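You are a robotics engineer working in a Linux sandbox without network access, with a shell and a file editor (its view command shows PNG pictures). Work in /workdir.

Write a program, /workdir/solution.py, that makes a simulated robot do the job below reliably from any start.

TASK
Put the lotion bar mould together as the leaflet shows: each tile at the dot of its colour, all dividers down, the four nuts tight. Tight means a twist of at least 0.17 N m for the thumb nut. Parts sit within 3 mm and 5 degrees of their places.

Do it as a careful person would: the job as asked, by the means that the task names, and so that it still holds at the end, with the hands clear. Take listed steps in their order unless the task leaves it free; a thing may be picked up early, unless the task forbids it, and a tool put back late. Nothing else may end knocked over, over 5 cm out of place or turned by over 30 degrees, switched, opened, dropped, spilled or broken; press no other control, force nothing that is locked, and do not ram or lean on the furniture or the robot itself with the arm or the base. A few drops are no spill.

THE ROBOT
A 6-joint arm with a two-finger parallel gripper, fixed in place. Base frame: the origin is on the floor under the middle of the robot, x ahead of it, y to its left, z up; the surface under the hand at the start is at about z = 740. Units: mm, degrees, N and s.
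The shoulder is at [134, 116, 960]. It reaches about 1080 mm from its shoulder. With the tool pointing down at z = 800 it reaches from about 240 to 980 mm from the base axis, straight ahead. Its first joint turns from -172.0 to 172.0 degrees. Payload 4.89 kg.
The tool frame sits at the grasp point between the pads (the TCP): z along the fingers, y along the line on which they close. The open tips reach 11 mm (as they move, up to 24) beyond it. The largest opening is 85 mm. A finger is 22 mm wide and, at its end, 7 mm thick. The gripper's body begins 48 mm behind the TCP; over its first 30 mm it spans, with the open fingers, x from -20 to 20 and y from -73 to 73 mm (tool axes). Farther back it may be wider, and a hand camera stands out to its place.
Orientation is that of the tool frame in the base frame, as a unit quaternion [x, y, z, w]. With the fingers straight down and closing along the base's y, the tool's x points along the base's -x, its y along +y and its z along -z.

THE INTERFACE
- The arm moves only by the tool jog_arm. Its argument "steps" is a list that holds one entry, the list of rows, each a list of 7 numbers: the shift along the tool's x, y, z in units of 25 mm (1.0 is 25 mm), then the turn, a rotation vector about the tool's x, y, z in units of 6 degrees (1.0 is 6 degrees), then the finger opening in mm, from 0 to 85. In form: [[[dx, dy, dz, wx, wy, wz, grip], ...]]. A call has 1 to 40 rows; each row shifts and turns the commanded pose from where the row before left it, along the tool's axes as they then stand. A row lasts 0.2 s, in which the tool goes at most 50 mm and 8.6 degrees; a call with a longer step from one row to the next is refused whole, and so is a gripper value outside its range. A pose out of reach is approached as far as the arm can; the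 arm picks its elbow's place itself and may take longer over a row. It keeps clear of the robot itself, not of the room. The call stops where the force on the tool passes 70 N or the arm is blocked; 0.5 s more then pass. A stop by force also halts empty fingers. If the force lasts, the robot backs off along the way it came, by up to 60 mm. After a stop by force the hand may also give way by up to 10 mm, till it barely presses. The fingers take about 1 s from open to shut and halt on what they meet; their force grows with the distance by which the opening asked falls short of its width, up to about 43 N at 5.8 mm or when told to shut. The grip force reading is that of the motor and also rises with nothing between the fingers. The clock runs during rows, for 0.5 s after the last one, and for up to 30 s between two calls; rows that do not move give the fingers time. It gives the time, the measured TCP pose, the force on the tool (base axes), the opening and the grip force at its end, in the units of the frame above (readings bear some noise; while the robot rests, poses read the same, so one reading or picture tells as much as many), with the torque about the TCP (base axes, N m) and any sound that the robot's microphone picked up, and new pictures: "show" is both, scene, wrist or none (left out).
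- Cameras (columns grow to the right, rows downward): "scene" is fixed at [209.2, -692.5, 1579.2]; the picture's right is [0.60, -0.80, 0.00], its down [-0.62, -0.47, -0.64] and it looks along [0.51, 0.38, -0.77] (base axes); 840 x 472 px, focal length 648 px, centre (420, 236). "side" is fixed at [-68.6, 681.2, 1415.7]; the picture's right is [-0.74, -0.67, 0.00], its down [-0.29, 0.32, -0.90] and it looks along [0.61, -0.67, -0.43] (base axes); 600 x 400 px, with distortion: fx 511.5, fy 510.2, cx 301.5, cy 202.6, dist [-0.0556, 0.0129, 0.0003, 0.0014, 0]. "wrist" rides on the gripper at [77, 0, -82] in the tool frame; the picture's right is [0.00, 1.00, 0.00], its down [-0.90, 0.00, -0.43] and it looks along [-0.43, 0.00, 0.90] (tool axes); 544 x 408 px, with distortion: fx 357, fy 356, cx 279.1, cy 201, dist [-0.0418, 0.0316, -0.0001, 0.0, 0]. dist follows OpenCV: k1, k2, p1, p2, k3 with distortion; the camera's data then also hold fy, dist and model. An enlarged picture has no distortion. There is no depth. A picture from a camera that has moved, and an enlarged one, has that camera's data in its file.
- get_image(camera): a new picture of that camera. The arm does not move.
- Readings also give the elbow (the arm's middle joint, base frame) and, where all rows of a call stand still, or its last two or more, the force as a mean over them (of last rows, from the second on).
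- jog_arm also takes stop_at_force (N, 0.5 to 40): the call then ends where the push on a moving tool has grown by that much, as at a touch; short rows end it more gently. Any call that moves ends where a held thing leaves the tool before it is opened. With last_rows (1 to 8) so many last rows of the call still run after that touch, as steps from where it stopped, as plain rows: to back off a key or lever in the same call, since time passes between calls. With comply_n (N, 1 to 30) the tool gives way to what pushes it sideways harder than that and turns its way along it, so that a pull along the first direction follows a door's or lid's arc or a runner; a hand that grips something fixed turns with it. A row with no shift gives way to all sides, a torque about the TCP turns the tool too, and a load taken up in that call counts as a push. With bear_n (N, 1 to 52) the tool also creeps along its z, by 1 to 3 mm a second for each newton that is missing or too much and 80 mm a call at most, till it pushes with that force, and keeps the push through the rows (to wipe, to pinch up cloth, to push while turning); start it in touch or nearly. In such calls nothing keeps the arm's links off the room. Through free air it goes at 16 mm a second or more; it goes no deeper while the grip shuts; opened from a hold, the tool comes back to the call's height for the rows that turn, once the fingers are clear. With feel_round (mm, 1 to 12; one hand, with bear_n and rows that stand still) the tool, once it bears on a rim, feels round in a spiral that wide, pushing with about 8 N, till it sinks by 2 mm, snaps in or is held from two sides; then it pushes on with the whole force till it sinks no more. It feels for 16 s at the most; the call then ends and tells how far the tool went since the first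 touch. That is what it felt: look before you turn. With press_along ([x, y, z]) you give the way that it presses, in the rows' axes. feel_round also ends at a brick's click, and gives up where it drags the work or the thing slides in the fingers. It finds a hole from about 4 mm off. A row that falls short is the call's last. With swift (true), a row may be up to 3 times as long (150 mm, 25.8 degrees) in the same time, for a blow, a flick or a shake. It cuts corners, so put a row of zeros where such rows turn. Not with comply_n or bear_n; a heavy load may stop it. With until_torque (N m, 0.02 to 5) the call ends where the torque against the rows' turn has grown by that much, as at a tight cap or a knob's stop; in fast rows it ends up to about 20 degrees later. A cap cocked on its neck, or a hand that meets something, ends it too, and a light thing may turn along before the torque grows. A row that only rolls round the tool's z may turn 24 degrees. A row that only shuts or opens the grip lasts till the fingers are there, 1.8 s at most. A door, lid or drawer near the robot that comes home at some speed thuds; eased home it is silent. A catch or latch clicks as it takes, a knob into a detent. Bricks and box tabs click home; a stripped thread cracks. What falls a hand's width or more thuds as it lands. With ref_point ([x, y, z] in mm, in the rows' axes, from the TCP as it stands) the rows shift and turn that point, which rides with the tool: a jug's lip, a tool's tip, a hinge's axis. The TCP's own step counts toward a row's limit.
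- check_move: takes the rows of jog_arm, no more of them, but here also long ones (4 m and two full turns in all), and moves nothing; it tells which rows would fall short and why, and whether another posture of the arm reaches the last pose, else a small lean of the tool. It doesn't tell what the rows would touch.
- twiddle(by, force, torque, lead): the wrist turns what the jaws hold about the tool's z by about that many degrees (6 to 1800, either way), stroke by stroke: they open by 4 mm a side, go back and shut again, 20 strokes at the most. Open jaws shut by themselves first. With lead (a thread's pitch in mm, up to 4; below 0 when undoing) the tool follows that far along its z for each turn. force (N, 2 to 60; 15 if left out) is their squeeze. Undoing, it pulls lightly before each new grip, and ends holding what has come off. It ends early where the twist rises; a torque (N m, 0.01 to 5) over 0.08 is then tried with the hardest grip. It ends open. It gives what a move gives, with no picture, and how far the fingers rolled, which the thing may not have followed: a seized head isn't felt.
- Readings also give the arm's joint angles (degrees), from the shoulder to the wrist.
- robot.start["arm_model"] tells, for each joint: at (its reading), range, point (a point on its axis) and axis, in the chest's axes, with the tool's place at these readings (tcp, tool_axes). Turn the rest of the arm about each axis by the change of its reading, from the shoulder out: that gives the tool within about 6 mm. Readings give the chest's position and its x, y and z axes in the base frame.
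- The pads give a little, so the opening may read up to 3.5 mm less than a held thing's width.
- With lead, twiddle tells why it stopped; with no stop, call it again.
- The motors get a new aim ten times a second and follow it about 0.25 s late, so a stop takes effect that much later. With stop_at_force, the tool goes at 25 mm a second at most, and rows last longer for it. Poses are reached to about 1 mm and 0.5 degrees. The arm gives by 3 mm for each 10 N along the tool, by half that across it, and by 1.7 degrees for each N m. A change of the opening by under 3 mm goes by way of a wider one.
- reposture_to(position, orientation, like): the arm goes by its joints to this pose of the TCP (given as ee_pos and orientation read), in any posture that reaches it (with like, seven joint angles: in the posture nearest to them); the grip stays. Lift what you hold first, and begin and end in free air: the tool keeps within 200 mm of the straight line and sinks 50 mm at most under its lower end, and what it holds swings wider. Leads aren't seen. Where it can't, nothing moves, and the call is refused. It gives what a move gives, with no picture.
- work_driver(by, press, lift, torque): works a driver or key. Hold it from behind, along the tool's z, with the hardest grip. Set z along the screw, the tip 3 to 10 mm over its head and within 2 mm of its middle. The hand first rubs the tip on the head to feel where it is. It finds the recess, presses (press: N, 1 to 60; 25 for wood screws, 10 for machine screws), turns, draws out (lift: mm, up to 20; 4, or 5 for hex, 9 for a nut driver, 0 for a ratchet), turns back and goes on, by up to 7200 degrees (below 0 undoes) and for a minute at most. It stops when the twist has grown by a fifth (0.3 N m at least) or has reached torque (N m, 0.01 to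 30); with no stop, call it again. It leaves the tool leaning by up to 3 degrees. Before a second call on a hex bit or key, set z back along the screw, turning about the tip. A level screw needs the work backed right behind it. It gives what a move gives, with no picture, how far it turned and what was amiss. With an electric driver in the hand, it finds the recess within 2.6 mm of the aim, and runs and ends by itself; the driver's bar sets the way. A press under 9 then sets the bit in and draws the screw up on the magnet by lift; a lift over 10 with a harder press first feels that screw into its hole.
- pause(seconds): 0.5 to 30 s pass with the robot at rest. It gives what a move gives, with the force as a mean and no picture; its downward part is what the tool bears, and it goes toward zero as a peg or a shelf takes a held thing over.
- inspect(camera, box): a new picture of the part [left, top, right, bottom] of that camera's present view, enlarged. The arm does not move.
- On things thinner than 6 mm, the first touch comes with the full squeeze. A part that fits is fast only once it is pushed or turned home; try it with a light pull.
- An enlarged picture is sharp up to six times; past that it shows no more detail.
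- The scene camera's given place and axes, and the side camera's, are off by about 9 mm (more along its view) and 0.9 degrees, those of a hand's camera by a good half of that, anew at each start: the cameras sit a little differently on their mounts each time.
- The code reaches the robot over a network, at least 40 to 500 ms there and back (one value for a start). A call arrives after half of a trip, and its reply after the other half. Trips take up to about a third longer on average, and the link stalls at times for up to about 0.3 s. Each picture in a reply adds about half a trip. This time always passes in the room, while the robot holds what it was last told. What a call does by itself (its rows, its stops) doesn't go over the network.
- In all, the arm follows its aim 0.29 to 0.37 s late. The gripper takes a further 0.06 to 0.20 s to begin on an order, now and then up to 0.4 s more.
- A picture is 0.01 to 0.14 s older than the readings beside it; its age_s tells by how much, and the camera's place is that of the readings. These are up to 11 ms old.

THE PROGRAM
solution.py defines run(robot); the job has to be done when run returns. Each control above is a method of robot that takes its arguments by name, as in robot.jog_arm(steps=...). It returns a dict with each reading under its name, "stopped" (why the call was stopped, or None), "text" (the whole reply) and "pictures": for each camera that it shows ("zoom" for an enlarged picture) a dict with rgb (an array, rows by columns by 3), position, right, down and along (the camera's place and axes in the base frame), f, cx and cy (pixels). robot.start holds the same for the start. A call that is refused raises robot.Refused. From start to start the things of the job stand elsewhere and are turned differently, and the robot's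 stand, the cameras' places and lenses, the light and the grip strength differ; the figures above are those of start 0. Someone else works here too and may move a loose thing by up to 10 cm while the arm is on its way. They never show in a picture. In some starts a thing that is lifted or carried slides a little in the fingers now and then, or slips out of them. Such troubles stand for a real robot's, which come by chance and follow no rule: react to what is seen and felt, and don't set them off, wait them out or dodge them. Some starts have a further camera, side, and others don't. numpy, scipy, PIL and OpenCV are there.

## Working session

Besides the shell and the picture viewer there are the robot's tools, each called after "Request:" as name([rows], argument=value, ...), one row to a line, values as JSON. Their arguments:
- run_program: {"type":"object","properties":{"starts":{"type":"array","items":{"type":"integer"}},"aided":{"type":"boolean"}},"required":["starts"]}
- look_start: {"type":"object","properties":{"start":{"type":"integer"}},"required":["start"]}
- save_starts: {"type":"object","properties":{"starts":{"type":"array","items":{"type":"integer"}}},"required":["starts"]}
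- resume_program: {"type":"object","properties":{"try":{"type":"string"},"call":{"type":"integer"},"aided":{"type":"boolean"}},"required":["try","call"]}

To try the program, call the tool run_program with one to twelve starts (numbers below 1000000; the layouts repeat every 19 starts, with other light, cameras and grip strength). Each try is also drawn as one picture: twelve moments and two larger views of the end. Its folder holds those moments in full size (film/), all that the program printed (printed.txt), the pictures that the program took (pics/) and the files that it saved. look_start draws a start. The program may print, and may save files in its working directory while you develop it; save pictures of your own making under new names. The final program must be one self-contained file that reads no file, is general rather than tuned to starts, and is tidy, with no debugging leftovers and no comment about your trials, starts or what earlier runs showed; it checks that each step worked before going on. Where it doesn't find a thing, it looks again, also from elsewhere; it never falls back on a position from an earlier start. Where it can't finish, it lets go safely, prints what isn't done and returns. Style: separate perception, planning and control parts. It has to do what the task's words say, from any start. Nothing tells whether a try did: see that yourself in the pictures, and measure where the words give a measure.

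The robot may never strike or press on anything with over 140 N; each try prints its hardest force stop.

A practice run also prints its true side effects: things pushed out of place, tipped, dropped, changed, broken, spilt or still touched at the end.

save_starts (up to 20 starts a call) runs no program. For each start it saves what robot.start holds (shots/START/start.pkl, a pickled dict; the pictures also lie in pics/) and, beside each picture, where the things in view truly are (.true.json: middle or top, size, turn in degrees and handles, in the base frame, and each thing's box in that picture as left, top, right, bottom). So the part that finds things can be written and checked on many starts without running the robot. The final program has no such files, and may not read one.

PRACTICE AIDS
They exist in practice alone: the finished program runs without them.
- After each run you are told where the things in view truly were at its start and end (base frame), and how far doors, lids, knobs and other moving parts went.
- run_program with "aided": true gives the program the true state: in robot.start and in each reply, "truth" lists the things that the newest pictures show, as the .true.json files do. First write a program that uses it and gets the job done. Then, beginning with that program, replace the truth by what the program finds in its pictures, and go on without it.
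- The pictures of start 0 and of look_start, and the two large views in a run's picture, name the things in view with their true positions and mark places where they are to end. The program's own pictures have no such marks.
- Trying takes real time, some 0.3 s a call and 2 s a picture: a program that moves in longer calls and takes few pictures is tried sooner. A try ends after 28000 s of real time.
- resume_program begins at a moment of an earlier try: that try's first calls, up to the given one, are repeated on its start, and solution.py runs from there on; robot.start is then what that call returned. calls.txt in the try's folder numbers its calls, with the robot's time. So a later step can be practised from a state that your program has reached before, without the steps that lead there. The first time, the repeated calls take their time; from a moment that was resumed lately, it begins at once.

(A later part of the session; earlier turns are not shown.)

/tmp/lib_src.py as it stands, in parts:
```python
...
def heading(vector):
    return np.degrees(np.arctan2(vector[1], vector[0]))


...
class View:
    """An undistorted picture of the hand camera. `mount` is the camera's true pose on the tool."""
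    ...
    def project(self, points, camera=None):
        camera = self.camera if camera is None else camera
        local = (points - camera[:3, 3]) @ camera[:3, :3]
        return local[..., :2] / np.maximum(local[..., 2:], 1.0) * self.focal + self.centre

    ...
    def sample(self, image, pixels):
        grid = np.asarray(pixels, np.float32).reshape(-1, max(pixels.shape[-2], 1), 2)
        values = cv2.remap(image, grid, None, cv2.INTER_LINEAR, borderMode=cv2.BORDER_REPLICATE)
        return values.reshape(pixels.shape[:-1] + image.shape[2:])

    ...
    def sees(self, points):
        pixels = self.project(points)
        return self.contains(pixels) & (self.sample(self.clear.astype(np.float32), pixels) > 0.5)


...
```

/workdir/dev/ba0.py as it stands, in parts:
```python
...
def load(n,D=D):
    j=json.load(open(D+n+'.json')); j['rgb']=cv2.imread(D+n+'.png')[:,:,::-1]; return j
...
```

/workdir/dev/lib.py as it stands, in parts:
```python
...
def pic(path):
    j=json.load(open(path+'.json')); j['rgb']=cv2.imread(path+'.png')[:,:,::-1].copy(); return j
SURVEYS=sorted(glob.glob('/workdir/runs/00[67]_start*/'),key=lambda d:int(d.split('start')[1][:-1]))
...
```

```bash
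cd /workdir; cat dev/src/c1_view.py dev/src/c2_fit.py
```

```text
# ======================================================================================================
# Perception
# ======================================================================================================

class View:
    """An undistorted picture of the hand camera. `mount` is the camera's true pose on the tool."""

    def __init__(self, picture, mount=CAMERA, white=(1, 1, 1), opening=85.0):
        axes = np.column_stack([picture['right'], picture['down'], picture['along']])
        self.tool = pose(Rotation.from_matrix(axes).as_matrix(), picture['position']) @ inverse(CAMERA)
        self.focal = picture['f']
        self.centre = np.array([picture['cx'], picture['cy']]) - 0.5
        self.raw = np.asarray(picture['rgb'], np.float32) / 255
        self.size = np.array(self.raw.shape[1::-1])
        self.opening = opening
        self.adjust(mount, white)

    def adjust(self, mount, white):
        self.camera = self.tool @ mount
        self.eye = self.camera[:3, 3]
        self.rgb = cv2.GaussianBlur(self.raw, (0, 0), 0.7) / np.float32(white)
        self.hue, self.saturation, self.value = cv2.split(cv2.cvtColor(self.rgb, cv2.COLOR_RGB2HSV))
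        self.maps = {}

    def project(self, points, camera=None):
        camera = self.camera if camera is None else camera
        local = (points - camera[:3, 3]) @ camera[:3, :3]
        return local[..., :2] / np.maximum(local[..., 2:], 1.0) * self.focal + self.centre

    def rays(self, pixels):
        flat = (np.asarray(pixels, float) - self.centre) / self.focal
        return np.concatenate([flat, np.ones(flat.shape[:-1] + (1,))], -1) @ self.camera[:3, :3].T

    def on_level(self, pixels, height):
        rays = self.rays(pixels)
        return self.eye + rays * (height - self.eye[2]) / np.minimum(rays[..., 2:], -1e-3)

    def scale(self, point):
        """Pixels per mm at a point."""
        return self.focal / max(apply(inverse(self.camera), point)[2], 1.0)

    def contains(self, pixels, border=2):
        return np.all((pixels >= border) & (pixels <= self.size - 1 - border), -1)

    def sample(self, image, pixels):
        grid = np.asarray(pixels, np.float32).reshape(-1, max(pixels.shape[-2], 1), 2)
        values = cv2.remap(image, grid, None, cv2.INTER_LINEAR, borderMode=cv2.BORDER_REPLICATE)
        return values.reshape(pixels.shape[:-1] + image.shape[2:])

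    def likeness(self, colour):
        """How well each pixel fits a named colour, from 0 to 1."""
        if colour not in self.maps:
            self.maps[colour] = colour_likeness(colour, self.hue, self.saturation, self.value)
        return self.maps[colour]

    def mask(self, colour):
        return self.likeness(colour) > 0.5

    def fingers(self):
        return finger_solids(round(self.opening)), self.tool, 0.6

    def cover(self, solids, frame, grow=0):
        """The pixels that some solids take up, grown by so many pixels."""
        mask = np.zeros(self.raw.shape[:2], np.uint8)
        for solid in solids:
            corners = apply(frame, solid.corners)
            if apply(inverse(self.camera), corners)[:, 2].max() > 20:
                fill(mask, self.project(corners))
        return cv2.dilate(mask, np.ones((2 * grow + 1,) * 2)) > 0

    def clear(self):
        """The pixels that the fingers leave free."""
        return ~self.cover(*self.fingers()[:2], grow=5)

    def sees(self, points):
        pixels = self.project(points)
        return self.contains(pixels) & (self.sample(self.clear.astype(np.float32), pixels) > 0.5)


def fill(image, pixels, value=1):
    """Paint the convex hull of some pixels."""
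    cv2.fillConvexPoly(image, cv2.convexHull(np.int32(np.clip(pixels, -8000, 8000) * 16)), value, shift=4)


def ramp(values, zero, one):
    return np.clip((values - zero) / (one - zero), 0, 1)


def colour_likeness(colour, hue, saturation, value):
    """Soft colour classes for pictures whose cast has been taken out."""
    hue = wrap(hue - 60) + 60
    if colour == 'brown':
        terms = [ramp(hue, 29, 25), ramp(hue, 0, 8), ramp(saturation, 0.14, 0.24), ramp(value, 0.8, 0.6)]
        side = [ramp(hue, 34, 29), ramp(hue, 0, 8), ramp(saturation, 0.25, 0.35), ramp(value, 0.25, 0.18)]
        return np.maximum(np.min(terms, 0), np.min(side, 0))
    if colour == 'white':
        terms = [ramp(saturation, 0.26, 0.18), ramp(value, 0.25, 0.4),
                 np.maximum(ramp(np.abs(hue - 130), 50, 75), ramp(saturation, 0.04, 0.02))]
    elif colour == 'wood':
        terms = [ramp(hue, 20, 25), ramp(hue, 42, 37), ramp(saturation, 0.3, 0.38), ramp(value, 0.12, 0.18)]
    elif colour == 'mat':
        terms = [ramp(np.abs(hue - 130), 70, 50), ramp(saturation, 0.02, 0.04), ramp(saturation, 0.26, 0.2)]
    elif colour == 'yellow':
        terms = [ramp(hue + 40 * (saturation - 0.5), 36, 41), ramp(hue, 75, 65), ramp(saturation, 0.35, 0.48),
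                 ramp(value, 0.06, 0.12)]
    else:
        off = np.abs(wrap(hue - HUES[colour]))
        terms = [ramp(off, 30, 20), ramp(saturation, *((0.2, 0.3) if colour == 'green' else (0.14, 0.24))),
                 ramp(value, 0.04, 0.09)]
    return np.min(terms, 0)


def blobs(mask, least):
    """The pixel coordinates of each connected region with at least so many pixels."""
    _, labels, boxes, _ = cv2.connectedComponentsWithStats(np.uint8(mask), connectivity=4)
    for number, (left, top, width, height, size) in enumerate(boxes):
        if number and size >= least:
            yield np.argwhere(labels[top:top + height, left:left + width] == number)[:, ::-1] + (left, top)


def find_dots(view, level):
    """Colour, pixel and place of every round spot that is as large as a dot of the mould."""
    spots = []
    for colour in HUES:
        for pixels in blobs(ndimage.binary_opening(view.mask(colour), iterations=1), 12):
            points = view.on_level(pixels, level)
            radii = 2 * np.sqrt(np.linalg.eigvalsh(np.cov(points[:, :2].T)))
            if radii[0] > 0.65 * DOT_RADIUS and radii[1] < 1.3 * DOT_RADIUS and view.contains(pixels).all():
                spots.append((colour, pixels.mean(0), points.mean(0)))
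    return spots


def find_mould(view, level):
    """The mould's rough pose and its dots' colours, from five spots in an even row; None if not in view."""
    spots = find_dots(view, level)
    places = np.array([spot[2] for spot in spots])
    for first, last in itertools.permutations(places, 2):
        if abs(np.linalg.norm(last - first) / (4 * PITCH) - 1) > 0.08:
            continue
        gaps = np.linalg.norm(np.linspace(first, last, 5)[:, None] - places, axis=2)
        colours = [spots[gap.argmin()][0] if gap.min() < 4 else None for gap in gaps]
        unseen = sorted(set(HUES) - set(colours))
        if len(unseen) > 1 or len(unseen) != colours.count(None):
            continue
        colours = [colour or unseen[0] for colour in colours]
        frame = shift(*(first + last) / 2) @ turn(Z, heading(last - first) - 90) @ shift(*-DOTS[2])
        inside, outside = (view.sample(view.saturation, view.project(apply(frame, DOTS + [offset, 0, 0])))
                           for offset in (22, -22))
        if np.median(inside) < np.median(outside):
            return frame, colours
    return None


def white_of(view, mould):
    """The camera's colour cast, read off the bare metal plate."""
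    grid = np.array([[x, y, 0] for x in range(-45, 60, 8) for y in range(-90, 91, 12)])
    pixels = view.project(apply(mould, grid))
    colours = view.sample(view.raw, pixels[view.contains(pixels)])
    colours = colours[colours.max(1) < max(0.97, np.percentile(colours.max(1), 20) + 1e-3)]
    colours = colours[colours.sum(1) >= np.median(colours.sum(1))]
    return np.median(colours / colours.mean(1, keepdims=True), 0)


def dot_pixels(view, mould, colours):
    """The middle of each dot to a fraction of a pixel, by its index, from the rim where its colour fades."""
    found = {}
    spots = find_dots(view, mould[2, 3])
    spokes = np.linspace(0, 2 * np.pi, 40, endpoint=False)
    spokes = np.column_stack([np.cos(spokes), np.sin(spokes), 0 * spokes])
    radii = np.linspace(DOT_RADIUS - 2, DOT_RADIUS + 1.6, 37)
    chroma = view.rgb - view.rgb.mean(2, keepdims=True)
    for index, (colour, expected) in enumerate(zip(colours, apply(mould, DOTS))):
        near = [place for name, _, place in spots if name == colour and np.linalg.norm(place - expected) < 30]
        if not near:
            continue
        middle = near[0]
        for _ in range(2):
            profiles = view.sample(chroma, view.project(middle + spokes[:, None] * radii[:, None]))
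            slope = -np.gradient(profiles @ unit(profiles[:, :5].mean((0, 1))), axis=1)
            weight = np.maximum(slope - 0.5 * slope.max(1, keepdims=True), 0) + 1e-9
            rim = weight @ radii / weight.sum(1)
            circle = least_squares(lambda c: spokes[:, :2] @ c[:2] + c[2] - rim, [0, 0, DOT_RADIUS],
                                   loss='soft_l1', f_scale=0.1).x
            middle = middle + [circle[0], circle[1], 0]
        found[index] = view.project(middle)
    return found


def calibrate(views, mould, colours):
    """Fit the camera's mount and the mould's pose to the dots. Returns both and the misfit in mm."""
    sightings = [(view, dot_pixels(view, mould, colours)) for view in views]
    sightings = [(view, list(dots), np.array(list(dots.values()))) for view, dots in sightings if len(dots) >= 3]
    if len(sightings) < 5:
        raise Trouble('the dots were seen too seldom to calibrate the hand camera')

    def poses(values):
        return CAMERA @ twist(values[:6]), mould @ shift(*values[6:9]) @ turn(Z, values[9])

    def misfit(values):
        mount, frame = poses(values)
        dots = apply(frame, DOTS)
        return np.concatenate([(view.project(dots[indices], view.tool @ mount) - pixels).ravel() / view.scale(dots[2])
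                               for view, indices, pixels in sightings])

    fit = least_squares(misfit, least_squares(misfit, np.zeros(10)).x, loss='soft_l1', f_scale=0.15)
    return *poses(fit.x), np.sqrt(np.mean(fit.fun ** 2))


def visible_edges(view, shape, frame, screens):
    """Indices of the shape's edge points that show in a view, and which of them lie on its outline.

    `screens` are pairs of solids and their pose that may stand in the way.
    """
    eye = apply(inverse(frame), view.eye)
    facing = np.einsum('nki,ni->nk', shape.normals, unit(eye - shape.points))
    outline = (facing > 0).sum(1) == 1
    shown = outline | (shape.sharp & (facing.min(1) > 0.08))
    shown &= view.contains(view.project(apply(frame, shape.points)), 4)
    indices = np.nonzero(shown)[0]
    for solid in shape.solids if len(shape.solids) > 1 else []:
        indices = indices[~solid.hides(shape.points[indices], eye, -0.05)]
    for solids, place, margin in screens:
        local, eye = apply(inverse(place) @ frame, shape.points), apply(inverse(place), view.eye)
        for solid in solids:
            indices = indices[~solid.hides(local[indices], eye, margin)]
    return indices, outline[indices]


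def edge_offsets(view, shape, frame, indices, outline, colour, reach):
    """For each edge point: pixel, outward normal, pixels per mm, and offset and strength of the picture's edge."""
    points = apply(frame, shape.points[indices])
    pixels = view.project(points)
    tangents = unit(view.project(points + 0.1 * shape.tangents[indices] @ frame[:3, :3].T) - pixels)
    normals = tangents[:, ::-1] * [1, -1]
    outward = view.project(points + 0.1 * shape.normals[indices].sum(1) @ frame[:3, :3].T) - pixels
    normals *= np.where(np.sum(outward * normals, 1) < 0, -1, 1)[:, None]
    scales = view.focal / apply(inverse(view.camera), points)[:, 2]
    sigma = np.maximum(reach * scales, 1.0)[:, None]
    steps = np.arange(-np.ceil(2.5 * sigma.max() + 3), np.ceil(2.5 * sigma.max() + 3.1), 0.5)
    lines = pixels[:, None] + steps[:, None] * normals[:, None]
    spread = np.clip(0.6 * scales, 1, 3)[:, None, None] * tangents[:, None]
    profiles = np.mean([view.sample(view.rgb, lines + k * spread) for k in (-1, -0.5, 0, 0.5, 1)], 0)
    slope = np.linalg.norm(np.gradient(profiles, 0.5, axis=1), axis=2)
    strength = np.tanh(slope / (0.06 * profiles.max(2) + 0.006))
    peak = (slope > np.roll(slope, 1, 1)) & (slope >= np.roll(slope, -1, 1))
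    peak &= slope > 0.5 * ndimage.maximum_filter1d(slope, 13, axis=1)
    likeness = view.sample(view.likeness(colour), lines)
    inside, outside = np.roll(likeness, 5, 1), np.roll(likeness, -5, 1)
    fitting = (0.3 + inside) * np.where(outline[:, None], 1.3 - 0.8 * outside, 0.3 + outside)
    merit = peak * strength * fitting * np.exp(-0.5 * (steps / sigma) ** 2)
    best, rows = merit[:, 1:-1].argmax(1) + 1, np.arange(len(points))
    before, at, after = (slope[rows, best + k] for k in (-1, 0, 1))
    offsets = steps[best] + 0.5 * np.clip(0.5 * (before - after) / np.minimum(before - 2 * at + after, -1e-9), -1, 1)
    return pixels, normals, scales, offsets, strength[rows, best] * (merit[rows, best] > 0.01)


def fit_edges(views, shape, colour, frame, slack, screens=(), reaches=(2.5, 1.5, 1.0, 0.6, 0.4, 0.3), axes=None):
    """Move a pose until the shape's edges lie on those of the pictures.

    `slack` is how far the pose is expected to be off, as a shift and a turn along `axes` (by default the base's).
    Returns the pose and the share of its visible edges that the pictures confirm.
    """
    pivot = pose(None if axes is None else axes[:3, :3], frame[:3, 3])
    rest, values, confirmed = inverse(pivot) @ frame, np.zeros(6), 0.0
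    stiffness = 1 / np.square(np.maximum(slack, 1e-3))
    for reach in (*reaches, reaches[-1]):
        frame, blocks = pivot @ twist(values) @ rest, []
        for view in views:
            indices, outline = visible_edges(view, shape, frame, [view.fingers(), *screens])
            if len(indices) < 3:
                continue
            pixels, normals, scales, offsets, strength = edge_offsets(view, shape, frame, indices, outline, colour, reach)
            moved = [view.project(apply(pivot @ twist(values + step) @ rest, shape.points[indices])) - pixels
                     for step in 0.01 * np.eye(6)]
            jacobian = np.einsum('kni,ni->nk', moved, normals) / 0.01 / scales[:, None]
            blocks.append((jacobian, offsets / scales, strength, np.hypot(0.15, 0.5 / scales)))
        if not blocks:
            return frame, 0.0
        jacobian, offsets, strength, noise = (np.concatenate(column) for column in zip(*blocks))
        step = np.zeros(6)
        for width in (1.5, 1.0, 0.7, 0.5, 0.5):
            misfit = offsets - jacobian @ step
            weights = 0.1 * strength / noise ** 2 / (1 + (misfit / np.maximum(width * reach, noise)) ** 2) ** 2
            step = np.linalg.solve(jacobian.T @ (jacobian * weights[:, None]) + np.diag(stiffness),
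                                   jacobian.T @ (weights * offsets) - stiffness * values)
        values += step
        confirmed = np.mean(strength * np.exp(-0.5 * ((offsets - jacobian @ step) / (1.5 * noise)) ** 2))
    return pivot @ twist(values) @ rest, confirmed
```

```bash
cd /workdir; cat dev/src/c3_table.py dev/src/c4_scene.py
```

```text
class Table:
    """What a survey shows of the table: its outline, the mats on it and the leaflet that stands on it."""
    CELL = 4.0

    def __init__(self, views, mould):
        xs, ys = (np.arange(-reach, reach, self.CELL) for reach in (560, 760))
        self.cells = np.stack(np.broadcast_arrays(xs[:, None], ys, 0.0), -1) + [*mould[:2, 3], TABLE_HEIGHT]
        wood, white = (self.share(views, colour, 0) for colour in ('wood', 'white'))
        plate = PLATE.distance(apply(inverse(mould), self.cells + 4 * Z)) < 12
        mats = self.regions(ndimage.binary_closing(self.solid((self.share(views, 'mat', MAT_THICKNESS) > 0.5) & ~plate),
                                                   iterations=6), 15000)
        top = max(self.regions(self.solid(wood > 0.55), 0), key=len)
        self.outline = self.column(top, -1e4, 1e4)
        inside = self.outline.distance(self.cells) < 0
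        self.mats = [self.column(cv2.boxPoints(cv2.minAreaRect(np.float32(mat))), 0, MAT_THICKNESS)
                     for mat in mats if self.outline.distance(np.append(mat.mean(0), 0)) < -50]
        for mat in self.mats:
            inside &= mat.distance(self.cells + 4 * Z) > 4
        sheets = self.regions(self.solid(inside & ~plate & (white > 0.3) & (wood < 0.2)), 10000)
        self.leaflets = [self.leaflet(sheet, mould[:2, 3]) for sheet in sheets]

    def share(self, views, colour, height):
        """For each cell, the share of the views of it that show a colour."""
        cells = self.cells + height * Z
        seen = np.array([view.sees(cells) for view in views])
        shown = np.array([view.sample(view.likeness(colour), view.project(cells)) for view in views])
        return (seen * shown).sum(0) / np.maximum(seen.sum(0), 1)

    @staticmethod
    def solid(mask):
        return ndimage.binary_opening(mask, np.ones((3, 3)))

    def regions(self, mask, area):
        return [self.cells[cells[:, 1], cells[:, 0], :2] for cells in blobs(mask, area / self.CELL ** 2)]

    @staticmethod
    def column(outline, low, high):
        outline = outline[ConvexHull(outline).vertices]
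        return Solid([(x, y, TABLE_HEIGHT + z) for x, y in outline for z in (low, high)])

    @staticmethod
    def leaflet(sheet, viewer):
        """An A3 sheet that leans back from the edge of its patch that is nearest to the viewer."""
        hull = ConvexHull(sheet)
        lengths = np.linalg.norm(np.diff(sheet[hull.simplices], axis=1)[:, 0], axis=1)
        facing = lengths * (hull.equations[:, :2] @ viewer + hull.equations[:, 2]).clip(0)
        frame = turn(Z, heading(-hull.equations[facing.argmax(), :2]))
        depth, side = (sheet @ frame[:2, :2]).T
        front = depth.min() - 2
        sides = np.percentile(side[depth < front + 25], (0, 100)) + (-5, 5)
        profile = ((front, 0), (front + 90, 285), (front + 115, 285), (front + 210, 0))
        return Solid(apply(frame, [(x, y, TABLE_HEIGHT + z) for x, z in profile for y in sides]))

    def level(self, points):
        """The height of the table or mat under each point."""
        flat = np.asarray(points, float) * [1, 1, 0] + [0, 0, TABLE_HEIGHT + 1]
        on_mat = np.any([np.zeros(flat.shape[:-1], bool)] + [mat.distance(flat) < 0 for mat in self.mats], 0)
        return TABLE_HEIGHT + MAT_THICKNESS * on_mat

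    def open_at(self, points):
        """Whether a part could lie at each point."""
        return np.all([self.outline.distance(points) < 5] + [sheet.distance(points) > 0 for sheet in self.leaflets], 0)


class Matcher:
    """Slides a shape's silhouettes over maps of colour evidence, for all places near a given one at once."""
    SIZE = 96

    def __init__(self, views, evidence, shape, near):
        self.shape, self.near, self.step = shape, near, shape.radius / 16
        across = np.linspace(-1, 1, 27) * (0.7 * shape.radius + 12)
        self.heights = np.arange(TABLE_HEIGHT + 2, TABLE_HEIGHT + shape.radius + 66, 3.0)
        self.places = np.stack(np.meshgrid(near[0] + across, near[1] + across, self.heights, indexing='ij'), -1)
        self.windows = []
        for view, image in zip(views, evidence):
            zoom = 1 / (self.step * view.scale(near))
            origin = view.project(near) * zoom - self.SIZE // 2
            warp = np.float32([[zoom, 0, -origin[0]], [0, zoom, -origin[1]]])
            window = cv2.warpAffine(cv2.GaussianBlur(image, (0, 0), 0.4 / zoom), warp, (self.SIZE,) * 2)
            pixels = np.float32(view.project(self.places) * zoom - origin - 21).reshape(len(across), -1, 2)
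            self.windows.append((view, zoom, cv2.dft(window), pixels))

    def scores(self, rotation):
        """The area of evidence under the silhouette, summed over the views, at each place."""
        total = 0
        for view, zoom, spectrum, pixels in self.windows:
            stamp, middle = np.zeros((129, 129), np.float32), view.project(self.near)
            for solid in self.shape.solids if len(self.shape.solids) < 3 else [self.shape.hull]:
                fill(stamp, 3 * zoom * (view.project(apply(rotation, solid.corners) + self.near) - middle) + 64)
            stamp = np.pad(cv2.resize(stamp, (43, 43), interpolation=cv2.INTER_AREA), (0, self.SIZE - 43))
            product = cv2.mulSpectrums(spectrum, cv2.dft(stamp), 0, conjB=True)
            sums = cv2.idft(product, flags=cv2.DFT_SCALE | cv2.DFT_REAL_OUTPUT)[:self.SIZE - 42, :self.SIZE - 42]
            total = total + cv2.remap(sums, pixels, None, cv2.INTER_LINEAR)
        return total.reshape(self.places.shape[:3]) * self.step ** 2

    def best(self, rotations, levels, count):
        """The best few poses, with some liking for those that stand on the given levels."""
        found = []
        for rotation in rotations:
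            bottoms = np.float32(self.heights + self.shape.bottom(rotation))
            liking = (1 - 0.012 * np.abs(bottoms - levels).clip(0, 15)) * (bottoms > TABLE_HEIGHT - 2)
            scores = self.scores(rotation) * liking
            index = np.unravel_index(scores.argmax(), scores.shape)
            found.append((scores[index], shift(*self.places[index]) @ rotation))
        return sorted(found, key=lambda entry: -entry[0])[:count]


class Scene:
    """What is known of the things on the table."""

    def __init__(self, table, mould, colours):
        self.table, self.mould, self.colours = table, mould, colours
        self.parts, self.racks = [], []

    def screens(self, part=None):
        """Whatever may hide a part."""
        others = [([other.kind.shape.hull], other.frame, 0.3) for other in self.parts if other is not part]
        return others + [(RACK, rack, 0.5) for rack in self.racks]

    def screens_near(self, frame, part=None, radius=130):
        return [screen for screen in self.screens(part)
                if screen[0][0].distance(apply(inverse(screen[1]), frame[:3, 3])) < radius]

    def level(self, points):
        on_plate = PLATE.distance(apply(inverse(self.mould), points) * [1, 1, 0] - Z) < 0
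        return np.where(on_plate, self.mould[2, 3], self.table.level(points))

    def evidence(self, view, colour, part=None):
        """From -1 to 1, whether each pixel belongs to a part of this colour other than those known already."""
        image = 2 * view.likeness(colour) - 1
        if colour == 'yellow':
            reach = int(24 * view.scale(view.on_level(view.centre, TABLE_HEIGHT))) | 1
            ringed = cv2.morphologyEx(np.uint8(image > 0), cv2.MORPH_CLOSE, np.ones((reach, reach)))
            image[(ringed > 0) & (view.value > 0.8) & (np.abs(view.hue - 60) < 20)] = 1
        known = ~view.clear | view.cover(self.table.leaflets, pose())
        for other in self.parts:
            if other is not part:
                known |= view.cover(other.kind.shape.solids, other.frame, 2 * (other.colour == colour))
        for rack in self.racks:
            known |= view.cover(RACK, rack) & (image < 0)
        if colour == 'white':
            known |= view.cover([PLATE, *FITTINGS], self.mould, 3) & (image > 0)
        elif colour in self.colours:
            known |= view.cover([DOT], self.mould @ shift(*DOTS[self.colours.index(colour)]), 2)
        return np.where(known, 0, image).astype(np.float32)

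    @staticmethod
    def support(views, evidence, shape, frame):
        """The area of evidence under a shape's silhouettes, the area that could be judged, and the whole area."""
        total = np.zeros(3)
        for view, image in zip(views, evidence):
            values = image[view.cover(shape.solids, frame)]
            whole = cv2.contourArea(cv2.convexHull(np.float32(view.project(apply(frame, shape.corners)))))
            total += np.array([values.sum(), np.count_nonzero(values), whole]) / view.scale(frame[:3, 3]) ** 2
        return total

    def recognise(self, views, colour, near, part=None, thorough=False):
        """The part of this colour that best explains the pictures near a place, and how sure that is."""
        views = [view for view in views if view.contains(view.project(near), -20)]
        evidence = [self.evidence(view, colour, part) for view in views]
        guesses = []
        for kind in COLOURS[colour] if views else []:
            matcher = Matcher(views, evidence, kind.shape, near)
            levels = np.float32(self.level(matcher.places[:, :, :1]))
            groups = kind.orientations + ([[pose(turned) for turned in Rotation.random(600, 0).as_matrix()]] if thorough else [])
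            for number, rotations in enumerate(groups):
                count = 8 if number == len(kind.orientations) else 2
                guesses += [(score, kind, frame) for score, frame in matcher.best(rotations, levels, count)]
        most = max([score for score, _, _ in guesses], default=0)
        best, screens = (None, 0.0), self.screens_near(shift(*near), part)
        for score, kind, frame in guesses:
            if score <= 0.6 * most:
                continue
            tilt = 8 if thorough else 2.5
            reaches = (max(2.5, kind.shape.radius / 20), 2.5, 1.5, 1.0, 0.6, 0.4)
            racked = [(RACK, frame, 0.5)] if kind is DIVIDER and frame[2, 2] > 0.95 else []
            frame, confirmed = fit_edges(views, kind.shape, colour, frame, [8, 8, 4, tilt, tilt, 8], screens + racked, reaches)
            area, judged, _ = self.support(views, evidence, kind.shape, frame)
            sureness = confirmed * np.clip(area / most, 0, 1) * np.clip(0.3 + area / max(judged, 1), 0, 1)
            if sureness > best[1]:
                best = Part(kind, colour, frame), sureness
        return best

    def still_there(self, views, part):
        """Whether the pictures show a part where it is thought to be; None if they cannot tell."""
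        evidence = [self.evidence(view, part.colour, part) for view in views]
        area, judged, whole = self.support(views, evidence, part.kind.shape, part.frame)
        return None if judged < 0.4 * whole / len(views) else area > 0.35 * judged

    def strays(self, views, colour):
        """The place of every patch of a colour that no known part explains, the best seen first."""
        patches = []
        for view in views:
            width = int(np.clip((8 if colour == 'brown' else 2.5) * view.scale(view.on_level(view.centre, TABLE_HEIGHT)), 2, 12))
            mask = cv2.morphologyEx(np.uint8(self.evidence(view, colour) > 0), cv2.MORPH_OPEN, np.ones((width, width)))
            for pixels in blobs(mask, 40):
                place = view.on_level(pixels.mean(0), TABLE_HEIGHT + 25)
                area = len(pixels) / view.scale(place) ** 2
                if (500 if colour == 'brown' else 130) < area < 16000 and self.table.open_at(place):
                    cut = not view.contains(pixels, 4).all()
                    patches.append((angle(view.eye - place, Z) + 40 * cut, place))
        return [place for _, place in sorted(patches, key=lambda patch: patch[0])]

    def update(self, views):
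        """Forget the loose parts that have gone from their places, and take up those that show anew."""
        self.parts = [part for part in self.parts if part.seated or self.still_there(views, part) is not False]
        for colour in COLOURS:
            barren = []
            for _ in range(12):
                places = [place for place in self.strays(views, colour)
                          if all(np.linalg.norm(place - other) > 20 for other in barren)]
                if not places:
                    break
                part, sureness = self.recognise(views, colour, places[0])
                log('found', colour, places[0].round(), part and (part.kind.name, part.place.round()), round(sureness, 2)) #dbg
                if sureness > 0.25 and self.table.open_at(part.place):
                    self.parts.append(part)
                else:
                    barren.append(places[0])
```

```bash
cd /workdir/dev; cat lib.py core1.py core0.py t_det.py mont.py; cat ../solution.py | head -150
```

```text
import glob, json, os, sys, pickle
_src=''.join(open(f).read() for f in sorted(glob.glob('/workdir/dev/src/*.py')))
open('/tmp/lib_src.py','w').write(_src)
exec(compile(_src,'/tmp/lib_src.py','exec'))
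np.set_printoptions(precision=2,suppress=True,linewidth=170)
def pic(path):
    j=json.load(open(path+'.json')); j['rgb']=cv2.imread(path+'.png')[:,:,::-1].copy(); return j
SURVEYS=sorted(glob.glob('/workdir/runs/00[67]_start*/'),key=lambda d:int(d.split('start')[1][:-1]))
from mont import mont
def overlay(view,items,reach=0.4,up=2,crop=None,gam=0.7):
    im=(255*np.clip(view.rgb[:,:,::-1],0,1)**gam).astype(np.uint8); im=cv2.resize(im,None,fx=up,fy=up,interpolation=cv2.INTER_CUBIC)
    allp=[]
    for it in items:
        shape,colour,frame=it[:3]; scr=list(it[3]) if len(it)>3 else []
        idx,out=visible_edges(view,shape,frame,[view.fingers()]+scr)
        if len(idx)<3: continue
        px,n,sc,off,st=edge_offsets(view,shape,frame,idx,out,colour,reach); allp.append(px)
        for p,nn,s,o,w in zip(px,n,sc,off,st):
            q=((p+0.5)*up-0.5); ok=w>0.3 and abs(o)<np.hypot(0.15*s,0.5)*2
            cv2.circle(im,tuple((q*16).astype(int)),16,(0,255,0) if ok else (0,0,255),-1,cv2.LINE_AA,4)
    if crop and allp:
        P=np.vstack(allp)*up; c=(P.min(0)+P.max(0))/2; h=max((np.ptp(P,axis=0)/[4,3]).max()*0.5*crop,20)
        im=cv2.getRectSubPix(im,(int(8*h),int(6*h)),tuple(map(float,c)))
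    return im
def label(im,t,w=500):
    im=cv2.resize(im,(w,int(w*.75)),interpolation=cv2.INTER_AREA); cv2.putText(im,t,(3,14),0,0.45,(0,255,255),1); return im
import json, pickle
def log(*a):
    with open('log.txt','a') as f: print(*a,file=f)
def save(name,pic,extra=None):
    cv2.imwrite(name+'.png',pic['rgb'][:,:,::-1])
    d={k:(v.tolist() if hasattr(v,'tolist') else v) for k,v in pic.items() if k!='rgb'}
    if extra: d.update(extra)
    json.dump(d,open(name+'.json','w'))
def look(target,dist,yaw,pitch):
    T=downward(yaw,pitch); C=T@CAMERA
    return shift(*(np.array(target,float)-dist*C[:3,2]-C[:3,3]))@T
def tip(w): return 24-57.15+np.sqrt(57.15**2-(w/2-6.2)**2)
class Arm:
    def __init__(s,robot):
        s.r=robot; s.last=robot.start; s.T=s.meas(); s.g=85
    def meas(s): return pose(Rotation.from_quat(s.last['orientation']).as_matrix(),s.last['ee_pos'])
    def go(s,T,g=None,hold=1,step=45,tag='',**kw):
        if g is not None: s.g=g
        d,a=difference(s.T,T); n=int(max(1,np.ceil(d/step),np.ceil(a/8)))
        P=[between(s.T,T,k/n) for k in range(n+1)]+[T]*hold
        rows=[]
        for A,B in zip(P,P[1:]):
            D=inverse(A)@B; rows.append([*map(float,D[:3,3]/25),*map(float,rotation_vector(D)/6),float(s.g)])
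        for k in range(0,len(rows),40):
            r=s.r.jog_arm(steps=[rows[k:k+40]],**kw)
            if r['stopped'] or 'short by' in r['text']: break
        s.last=r; M=s.meas(); e=difference(M,T)
        s.T=M if r['stopped'] or 'short by' in r['text'] or 'bear_n' in kw else between(T,M,0.2)
        log(tag,'go',np.round(T[:3,3],1),'err',np.round(M[:3,3]-T[:3,3],1),round(e[1],1),'F',r['wrist_force'],r['moment'],'w',r['gripper_width'],r['finger_force'],'t',r['time_s'],r['stopped'] or '',[l for l in r['text'].split('\n') if 'sound' in l or 'short' in l or 'touch' in l])
        return r
    def up(s,h,**kw): return s.go(shift(0,0,h)@s.T,**kw)
    def shot(s,name,zoom=1,c=(272,204),cam='wrist',size=(544,408)):
        w,h=size[0]/2/zoom,size[1]/2/zoom
        p=s.r.inspect(camera=cam,box=[c[0]-w,c[1]-h,c[0]+w,c[1]+h])['pictures']['zoom']
        save(name,p,dict(ee=s.last['ee_pos'],q=s.last['orientation'],w=s.last['gripper_width'])); return p
    def scene(s,name,P,zoom=6):
        sc=SC; L=np.array([sc['right'],sc['down'],sc['along']])@(np.array(P)-sc['position'])
        s.shot(name,zoom,L[:2]/L[2]*sc['f']+[sc['cx'],sc['cy']],'scene',(840,472))
CAMERA = pose(np.array([[0, 1, 0], [-0.9032, 0, -0.4293], [-0.4293, 0, 0.9032]]).T, (77, 0, -82))
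CAMERA[:3, :3] = Rotation.from_matrix(CAMERA[:3, :3]).as_matrix()
import json
class Kinematics:
    def __init__(self, start):
        model = start['arm_model']
        chest = pose(np.array(start['chest axes']).T, start['chest position'])
        self.used = [i for i, axis in enumerate(model['axis']) if np.linalg.norm(axis) > 0.5]
        self.points = apply(chest, np.array(model['point'])[self.used])
        self.axes = unit(np.array(model['axis'])[self.used]) @ chest[:3, :3].T
        self.home = np.array(model['at'])[self.used]
        self.limits = np.array(model['range'])[self.used]
        self.tool = chest @ pose(Rotation.from_matrix(np.array(model['tool_axes']).T).as_matrix(), model['tcp'])
class Arm:
    def __init__(s,robot):
        s.r=robot; s.take(robot.start); s.g=85
    def take(s,r):
        s.last=r; s.T=pose(Rotation.from_quat(r['orientation']).as_matrix(),r['ee_pos'])
    def go(s,T,g=None,hold=1,step=45,**kw):
        if g is not None: s.g=g
        d,a=difference(s.T,T); n=int(max(1,np.ceil(d/step),np.ceil(a/8)))
        P=[between(s.T,T,k/n) for k in range(n+1)]+[T]*hold
        rows=[]
        for A,B in zip(P,P[1:]):
            D=inverse(A)@B; rows.append([*map(float,D[:3,3]/25),*map(float,rotation_vector(D)/6),float(s.g)])
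        for k in range(0,len(rows),40):
            r=s.r.jog_arm(steps=[rows[k:k+40]],**kw)
            if r['stopped']: print('STOP',r['stopped']); break
        s.take(r)
        e=difference(s.T,T)
        log('go',np.round(T[:3,3],1),'->',r['ee_pos'],np.round(e,1),'F',r['wrist_force'],r['moment'],'w',r['gripper_width'],r['finger_force'],'t',r['time_s'], r['text'][-200:] if e[0]>4 else '')
        return r
    def shot(s,name,zoom=1,c=(272,204),cam='wrist',size=(544,408)):
        w,h=size[0]/2/zoom,size[1]/2/zoom
        if zoom: 
            p=s.r.inspect(camera=cam,box=[c[0]-w,c[1]-h,c[0]+w,c[1]+h])['pictures']['zoom']
        save(name,p,dict(ee=s.last['ee_pos'],q=s.last['orientation'],w=s.last['gripper_width'])); return p
def save(name,pic,extra=None):
    cv2.imwrite(name+'.png',pic['rgb'][:,:,::-1])
    d={k:(v.tolist() if hasattr(v,'tolist') else v) for k,v in pic.items() if k!='rgb'}
    if extra: d.update(extra)
    json.dump(d,open(name+'.json','w'))
def look(target,dist,yaw,pitch):
    T=downward(yaw,pitch); C=T@CAMERA
    return shift(*(np.array(target,float)-dist*C[:3,2]-C[:3,3]))@T
def log(*a):
    with open('log.txt','a') as f: print(*a,file=f)
from lib import *
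import lib,time
L=[]; lib.log=lambda *a:L.append(a)
cal=pickle.load(open('cal.pkl','rb'))
ims=[]
for k in (map(int,sys.argv[1:]) if len(sys.argv)>1 else range(19)):
    D=SURVEYS[k]; mount,m,w,cols=cal[D]; t0=time.time(); L.clear()
    vs=[View(pic(D+f'v{i}'),mount,w) for i in range(6)]
    s=Scene(Table(vs,m),m,cols); s.update(vs)
    tr=json.load(open(D+'truth.json')); off=m[:3,3]-[*tr[0]['centre'][:2],748]
    cnt={K.name:sum(p.kind is K for p in s.parts) for K in (TILE,WALL,DIVIDER,NUT)}
    bad=[]; worst=0
    for t in tr[1:]:
        c=[p for p in s.parts if p.kind.name in t['name']]
        if not c: continue
        p=min(c,key=lambda p:np.linalg.norm(p.place-off-t['centre'])); e=np.linalg.norm(p.place-off-t['centre']); r=p.kind.rest_of(p.frame); worst=max(worst,e)
        if e>3 or abs(angle(p.frame[:3,2],Z)-t['tilt'])>5 and abs(180-angle(p.frame[:3,2],Z)-t['tilt'])>5: bad.append((t['name'],t['centre'],t['tilt'],(p.place-off).round(),round(r[0]),r[1]))
    acc=[l[-1] for l in L if l[-1]>0.25]; rej=[l[-1] for l in L if l[-1]<=0.25]
    print(k,list(cnt.values()),'worst %.1f'%worst,'acc min',min(acc),'rej',len(rej),max(rej+[0]),'%.0fs'%(time.time()-t0),[(p.kind.name,p.kind.rest_of(p.frame)[1]) for p in s.parts if p.kind.rest_of(p.frame)[1] and p.kind is not TILE],bad,flush=True)
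    if len(sys.argv)>1:
        for l in L: print('   ',*l)
        ims+=[label(overlay(v,[(p.kind.shape,p.colour,p.frame) for p in s.parts]),'',600) for v in vs]
if ims: mont(ims,'/tmp/m1.png',3,600)
import sys,cv2,numpy as np
def mont(files,out,cols=3,w=544):
    ims=[]
    for f in files:
        im=cv2.imread(f) if isinstance(f,str) else f
        if im is None: continue
        im=cv2.resize(im,(w,int(w*0.75)),interpolation=cv2.INTER_AREA)
        if isinstance(f,str): cv2.putText(im,f.split('/')[-1][:-4],(4,14),0,0.5,(0,255,255),1)
        ims.append(im)
    while len(ims)%cols: ims.append(np.zeros_like(ims[0]))
    cv2.imwrite(out,np.vstack([np.hstack(ims[i:i+cols]) for i in range(0,len(ims),cols)]))
if __name__=='__main__':
    mont(sys.argv[4:],sys.argv[1],int(sys.argv[2]),int(sys.argv[3]))
"""Assemble the lotion bar mould in the leaflet's order: tiles, walls, dividers, nuts.

Units are mm, degrees and N. A pose is a 4 x 4 matrix, in the robot's base frame unless named otherwise.
"""
import functools
import itertools
from dataclasses import dataclass, field

import cv2
import numpy as np
from scipy import ndimage
from scipy.optimize import least_squares, linear_sum_assignment
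from scipy.spatial import ConvexHull
from scipy.spatial.transform import Rotation

# ======================================================================================================
# Geometry
# ======================================================================================================

X, Y, Z = np.eye(3)


class Trouble(Exception):
    """A step did not work out."""


def pose(rotation=None, position=(0, 0, 0)):
    matrix = np.eye(4)
    if rotation is not None:
        matrix[:3, :3] = rotation
    matrix[:3, 3] = position
    return matrix


def shift(x, y, z):
    return pose(position=(x, y, z))


def turn(axis, degrees):
    return pose(cv2.Rodrigues(np.radians(degrees) * np.asarray(axis, float))[0])


def twist(vector):
    """The pose of a shift (mm) followed by a rotation vector (degrees)."""
    return pose(cv2.Rodrigues(np.radians(vector[3:6]))[0], vector[:3])


def inverse(matrix):
    return pose(matrix[:3, :3].T, -matrix[:3, :3].T @ matrix[:3, 3])


def apply(matrix, points):
    return np.asarray(points, float) @ matrix[:3, :3].T + matrix[:3, 3]


def unit(vector):
    vector = np.asarray(vector, float)
    return vector / np.maximum(np.linalg.norm(vector, axis=-1, keepdims=True), 1e-12)


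def rotation_vector(matrix):
    return Rotation.from_matrix(matrix[:3, :3]).as_rotvec(degrees=True)


def difference(first, second):
    """Distance and angle between two poses."""
    step = inverse(first) @ second
    return np.linalg.norm(step[:3, 3]), np.linalg.norm(rotation_vector(step))


def between(first, second, share):
    rotation = first[:3, :3] @ turn(rotation_vector(inverse(first) @ second), share)[:3, :3]
    return pose(rotation, first[:3, 3] + share * (second[:3, 3] - first[:3, 3]))


def angle(first, second):
    return np.degrees(np.arccos(np.clip(unit(first) @ unit(second), -1, 1)))


def wrap(degrees):
    return (degrees + 180) % 360 - 180


def heading(vector):
    return np.degrees(np.arctan2(vector[1], vector[0]))


def swing(source, goal):
    """The least rotation that takes one direction to another."""
    axis = np.cross(source, goal)
    if np.linalg.norm(axis) < 1e-6:
        axis = np.cross(source, np.eye(3)[np.argmin(np.abs(source))])
    return turn(unit(axis), angle(source, goal))


def downward(yaw, pitch=0.0):
    """Tool orientation: fingers down, camera toward the robot at yaw 0; positive pitch draws the tips back."""
    return turn(Z, yaw) @ turn(Y, 180 + pitch)


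# ======================================================================================================
# Models: the hand, the mould and its parts
# ======================================================================================================

class Solid:
    """A convex piece of a body."""

    def __init__(self, corners):
        self.corners = np.asarray(corners, float)
        hull = ConvexHull(self.corners)
        self.planes = np.unique(hull.equations.round(5), axis=0)
        self.edges = []
        for face, (vertices, neighbours) in enumerate(zip(hull.simplices, hull.neighbors)):
            for opposite, other in enumerate(neighbours):
                normals = hull.equations[[face, other], :3]
                if face < other and normals[0] @ normals[1] < 0.9995:
                    self.edges.append((*self.corners[np.delete(vertices, opposite)], normals))

    def distance(self, points):
        """Signed distance of points from the surface, somewhat short off edges and corners."""
        return (points @ self.planes[:, :3].T + self.planes[:, 3]).max(-1)

    def hides(self, points, eye, margin):
        """Whether the solid, grown by the margin, lies between each point and the eye."""
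        near = points @ self.planes[:, :3].T + self.planes[:, 3] - margin
        far = self.planes[:, :3] @ eye + self.planes[:, 3] - margin
        crossing = near / np.where(near == far, 1e-9, near - far)
        enter = np.where(near > 0, np.where(far > 0, 2, crossing), 0).max(1)
        leave = np.where((near <= 0) & (far > 0), crossing, 1).min(1)
        return enter < leave


def box(xs, ys, zs):
    return Solid(list(itertools.product(xs, ys, zs)))


def lathe(profile, sides=24, at=(0, 0)):
    """A round solid from (radius, height) pairs."""
    angles = np.linspace(0, 2 * np.pi, sides, endpoint=False)
    return Solid([(at[0] + r * np.cos(a), at[1] + r * np.sin(a), z) for r, z in profile for a in angles])


class Shape:
    """A body made of convex solids, with points along its edges."""

    def __init__(self, solids, spacing=2.5):
        self.solids = solids
        self.corners = np.vstack([solid.corners for solid in solids])
        self.radius = np.linalg.norm(self.corners, axis=1).max()
        points, tangents, normals = [], [], []
```

View /workdir/start0/pics/000_scene.png

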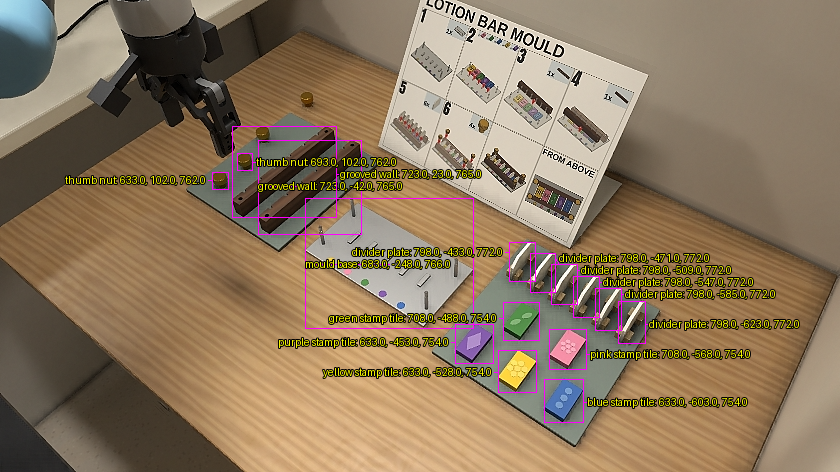

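```bash
cd /workdir/dev; export OMP_NUM_THREADS=1; ls ../shots | head -30; ls ../shots/0 ../shots/0/pics; python3 -c "
import pickle
s=pickle.load(open('/workdir/shots/0/start.pkl','rb'))
for k,v in s.items():
    if k!='pictures': print(k, v if k!='text' else v[:1500])
"; cat x_run.py | head -80; cat t_cal.py
```

```text
0
1
10
11
12
13
14
15
16
17
18
2
3
4
5
6
7
8
9
../shots/0:
pics
start.pkl

../shots/0/pics:
000_scene.json
000_scene.png
000_scene.true.json
000_side.json
000_side.png
000_side.true.json
000_wrist.json
000_wrist.png
000_wrist.true.json
stopped None
text time_s: 0.0
ee_pos: [504.8, -125.2, 1085.7]
orientation: [0.0, 1.0, 0.0, 0.0]
wrist_force: [0.0, 0.3, 0.2]
moment: [0.01, -0.01, 0.0]
gripper_width: 85.0
finger_force: 0.1
joint angles: [-32.5, -6.2, 0.0, 104.2, 98.0, 90.0, -32.5]
elbow: [26.3, 32.3, 1383.2]
chest position: [0.1, -0.0, 960.0]
chest axes: [[1.0, 0.0, 0.0], [0.0, 1.0, 0.0], [0.0, 0.0, 1.0]]
time_s 0.0
ee_pos [504.8, -125.2, 1085.7]
orientation [0.0, 1.0, 0.0, 0.0]
wrist_force [0.0, 0.3, 0.2]
moment [0.01, -0.01, 0.0]
gripper_width 85.0
finger_force 0.1
joint angles [-32.5, -6.2, 0.0, 104.2, 98.0, 90.0, -32.5]
elbow [26.3, 32.3, 1383.2]
chest position [0.1, -0.0, 960.0]
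chest axes [[1.0, 0.0, 0.0], [0.0, 1.0, 0.0], [0.0, 0.0, 1.0]]
arm_model {'at': [-32.54, -6.19, 0.0, 104.23, 98.04, 90.0, -32.54], 'range': [[-170.0, 170.0], [-95.0, 112.0], [0.0, 0.0], [2.0, 164.0], [-66.0, 273.0], [-170.0, 170.0], [-175.0, 175.0]], 'point': [[60.0, 0.0, 0.0], [134.2, 116.3, 0.0], [134.2, 116.3, 0.0], [25.1, 30.6, 422.5], [352.3, -178.2, 367.7], [420.7, -71.2, 367.7], [505.0, -125.0, 267.7]], 'axis': [[0.0, 0.0, 1.0], [0.5379, 0.843, 0.0], [0.0, 0.0, 0.0], [0.5379, 0.843, 0.0], [-0.5379, -0.843, 0.0], [-0.843, 0.5379, -0.0001], [0.0001, 0.0, -1.0]], 'slides': [False, False, False, False, False, False, False], 'tcp': [505.0, -125.0, 125.7], 'tool_axes': [[-1.0, 0.0, -0.0001], [0.0, 1.0, 0.0], [0.0001, 0.0, -1.0]]}
def run(robot):
    global SC
    SC=robot.start['pictures']['scene']
    a=Arm(robot); tr=robot.start['truth']
    a.go(shift(520,-200,1130)@downward(0,10)); v=View(a.shot('o0'))
    m,cols=find_mould(v,748); w=white_of(v,m); vs=[]
    for i,(d,y,p,z) in enumerate([(330,0,10,2.5),(240,0,30,1.8),(300,75,15,1.8),(240,0,-25,1.8),(300,-75,15,1.8),(250,-40,-15,1.8)]):
        a.go(look(apply(m,DOTS[2]),d,y,p)); vs.append(View(a.shot(f'c{i}',z),white=w))
    mount,m,e=calibrate(vs,m,cols)
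    pickle.dump((mount,m,w,cols),open('cal.pkl','wb')); json.dump(tr,open('truth.json','w'))
    def lk(P,d,y,p):
        T=downward(y,p); C=T@mount
        return shift(*(np.array(P,float)-d*C[:3,2]-C[:3,3]))@T
    def series(nm,P,z,d=200,views=((0,25),(0,-10),(0,-30),(45,-20),(90,0),(90,-25),(-45,-20),(-90,-25),(-90,10))):
        a.up(max(0,900-a.T[2,3]))
        for i,(y,p) in enumerate(views):
            if y==-45: a.go(lk(P,d+30,0,10))
            a.go(lk(P,d,y,p)); a.shot(f'{nm}{i}',z,(279,201))
    def near(n): return min([t for t in tr if n in t['name']],key=lambda t:np.hypot(t['centre'][0]-500,t['centre'][1]))['centre']
    series('tile',near('tile'),3); series('div',near('divider'),3); series('nut',near('nut'),5.5)
    series('stud',apply(m,[-39,-109,25]),5); series('studb',apply(m,[39,109,25]),5); series('mould',m[:3,3],1.2,290)
    for k,t in enumerate([t for t in tr if 'wall' in t['name']]):
        series(f'wall{k}_',t['centre'],1.3,280,((0,25),(0,-25),(60,-20),(90,-25),(-45,-20),(-90,-25)))
    a.up(900-a.T[2,3]); P=apply(m,[-80,0,0])
    a.go(shift(P[0],P[1],900)@downward(90),0); a.go(shift(P[0],P[1],743+24)@downward(90),step=20)
    for k in range(8):
        a.go(shift(1.2,0,0)@a.T,hold=2,tag='push')
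        if np.linalg.norm(a.last['wrist_force'])>18: break
    a.go(shift(-5,0,100)@a.T); a.go(lk(m[:3,3],300,0,20),85); a.shot('after')
from lib import *
out={}
for D in SURVEYS:
    v=View(pic(D+'o0')); f=find_mould(v,748)
    if f is None: print(D,'none',[(s[0],s[2].round()) for s in find_dots(v,748)]); continue
    w=white_of(v,f[0]); vs=[View(pic(D+f'c{i}'),white=w) for i in range(6)]
    mount,m,e=calibrate(vs,*f)
    tr=[t for t in json.load(open(D+'truth.json')) if t['name']=='mould base']
    S=[(v,dot_pixels(v,f[0],f[1])) for v in vs]
    def mis(x,mode):
        r=[]
        for v,d in S:
            P=apply(m@shift(*x[6:9])@turn(Z,x[9]),DOTS*[1,1+x[10]*(mode&1),1])[list(d)]
            r.append(((v.project(P,v.tool@mount@twist(x[:6]))-v.centre)*(1+x[11]*(mode>>1))+v.centre-np.array(list(d.values()))).ravel()/v.scale(P[0]))
        return np.concatenate(r+[x[10:]*1e-3])
    a=least_squares(mis,np.zeros(12),args=(1,)); b=least_squares(mis,np.zeros(12),args=(3,))
    M=inverse(CAMERA)@mount
    print(D[-3:-1],[len(d) for _,d in S],w,M[:3,3],m[:3,3]-(tr[0]['centre'] if tr else 0)*np.array([1,1,0]),'%.2f e%.3f'%(heading(m[:3,0]),e),'pitch %.2f e%.3f | pitch %.2f f %.4f e%.3f'%(37*(1+a.x[10]),a.fun.std(),37*(1+b.x[10]),b.x[11],b.fun.std()))
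    out[D]=(mount,m,w,f[1])
pickle.dump(out,open('cal.pkl','wb'))
```

```bash
cd /workdir/dev; export OMP_NUM_THREADS=1; python3 - <<'E'
from lib import *
cal=pickle.load(open('cal.pkl','rb'))
for k,D in enumerate(SURVEYS):
    tr=json.load(open(D+'truth.json')); m=cal[D][1]
    print(k,'mould',m[:3,3].round(),round(heading(m[:3,0])), ' | '.join('%s %d,%d,%d t%d'%(t['name'].split()[-1][:4],*t['centre'],t['tilt']) for t in tr[1:] if t['tilt']>3 or 'wall' in t['name']))
print(tr[1])
E
```

```text
0 mould [ 682. -249.  748.] 0 wall 723,-42,765 t0 | wall 723,23,765 t0
1 mould [ 583. -297.  748.] 0 wall 623,-92,765 t0 | wall 623,-27,765 t0
2 mould [ 582. -198.  748.] 0 wall 616,0,765 t0 | wall 615,65,765 t0
3 mould [ 683. -198.  748.] 0 wall 817,-169,756 t0 | wall 723,78,765 t0
4 mould [ 583. -297.  749.] 0 tile 649,-717,751 t15 | wall 623,-92,765 t0 | wall 623,-27,765 t0
5 mould [ 582. -198.  748.] 0 wall 713,-185,756 t0 | wall 775,204,750 t90
6 mould [ 684. -198.  748.] 0 wall 811,-127,762 t2 | wall 723,73,765 t0
7 mould [ 583. -197.  748.] 0 wall 623,8,765 t0 | wall 623,73,765 t0
8 mould [582. -99. 748.] 0 wall 620,98,765 t0 | wall 757,170,765 t4
9 mould [ 584. -199.  748.] 0 wall 623,8,765 t0 | wall 623,73,765 t0
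10 mould [ 582. -197.  748.] 0 wall 623,8,765 t0 | wall 623,73,765 t0
11 mould [ 584. -198.  748.] 0 wall 617,12,765 t0 | wall 620,77,765 t0
12 mould [ 582. -198.  748.] 0 wall 838,158,756 t0 | wall 623,73,765 t0
13 mould [ 583. -197.  748.] 0 wall 814,226,756 t0 | wall 621,71,765 t0
14 mould [ 682. -248.  748.] 0 wall 723,-41,765 t0 | wall 967,163,756 t0
15 mould [ 633. -197.  748.] 0 wall 674,-7,765 t0 | wall 852,54,763 t3
16 mould [ 683. -147.  748.] 0 wall 720,59,765 t0 | wall 890,139,763 t3
17 mould [ 634. -197.  748.] 0 wall 767,-123,762 t3 | wall 661,70,765 t0
18 mould [ 582. -199.  748.] 0 tile 609,-611,752 t12 | wall 620,0,765 t0 | wall 615,65,765 t0
{'name': 'purple stamp tile', 'centre': [533.0, -403.0, 754.0], 'size': [31.0, 54.0, 11.0], 'yaw': -90.0, 'tilt': 0, 'foot_top_z': [749.0, 760.0]}
```

```bash
cd /workdir/dev; export OMP_NUM_THREADS=1; python3 - <<'E'
from lib import *
cal=pickle.load(open('cal.pkl','rb'))
ims=[]
for k,D in enumerate(SURVEYS):
    mount,m,w,cols=cal[D]
    vs=[View(pic(D+f'v{i}'),mount,w) for i in range(6)]
    xs=np.arange(400,-345,-2.4); ys=np.arange(610,-610,-2.4)
    G=np.stack(np.broadcast_arrays(xs[:,None],ys,0.0),-1)+[*m[:2,3],755]
    best=np.full(G.shape[:2],1e9); out=np.zeros(G.shape[:2]+(3,),np.float32)
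    for v in vs:
        ok=v.sees(G); d=np.linalg.norm(G[...,:2]-v.eye[:2],axis=-1)+1e6*~ok
        c=v.sample(v.rgb,v.project(G)); t=(d<best)&ok; out[t]=c[t]; best[t]=d[t]
    im=(255*np.clip(out[:,:,::-1],0,1)**0.7).astype(np.uint8).copy(); cv2.putText(im,str(k),(4,20),0,0.7,(0,255,255),2); ims.append(im)
ims.append(ims[0]*0)
cv2.imwrite('/tmp/m1.png',np.vstack([np.hstack(ims[i:i+4]) for i in range(0,20,4)]))
E
```

```text
(no output)
```

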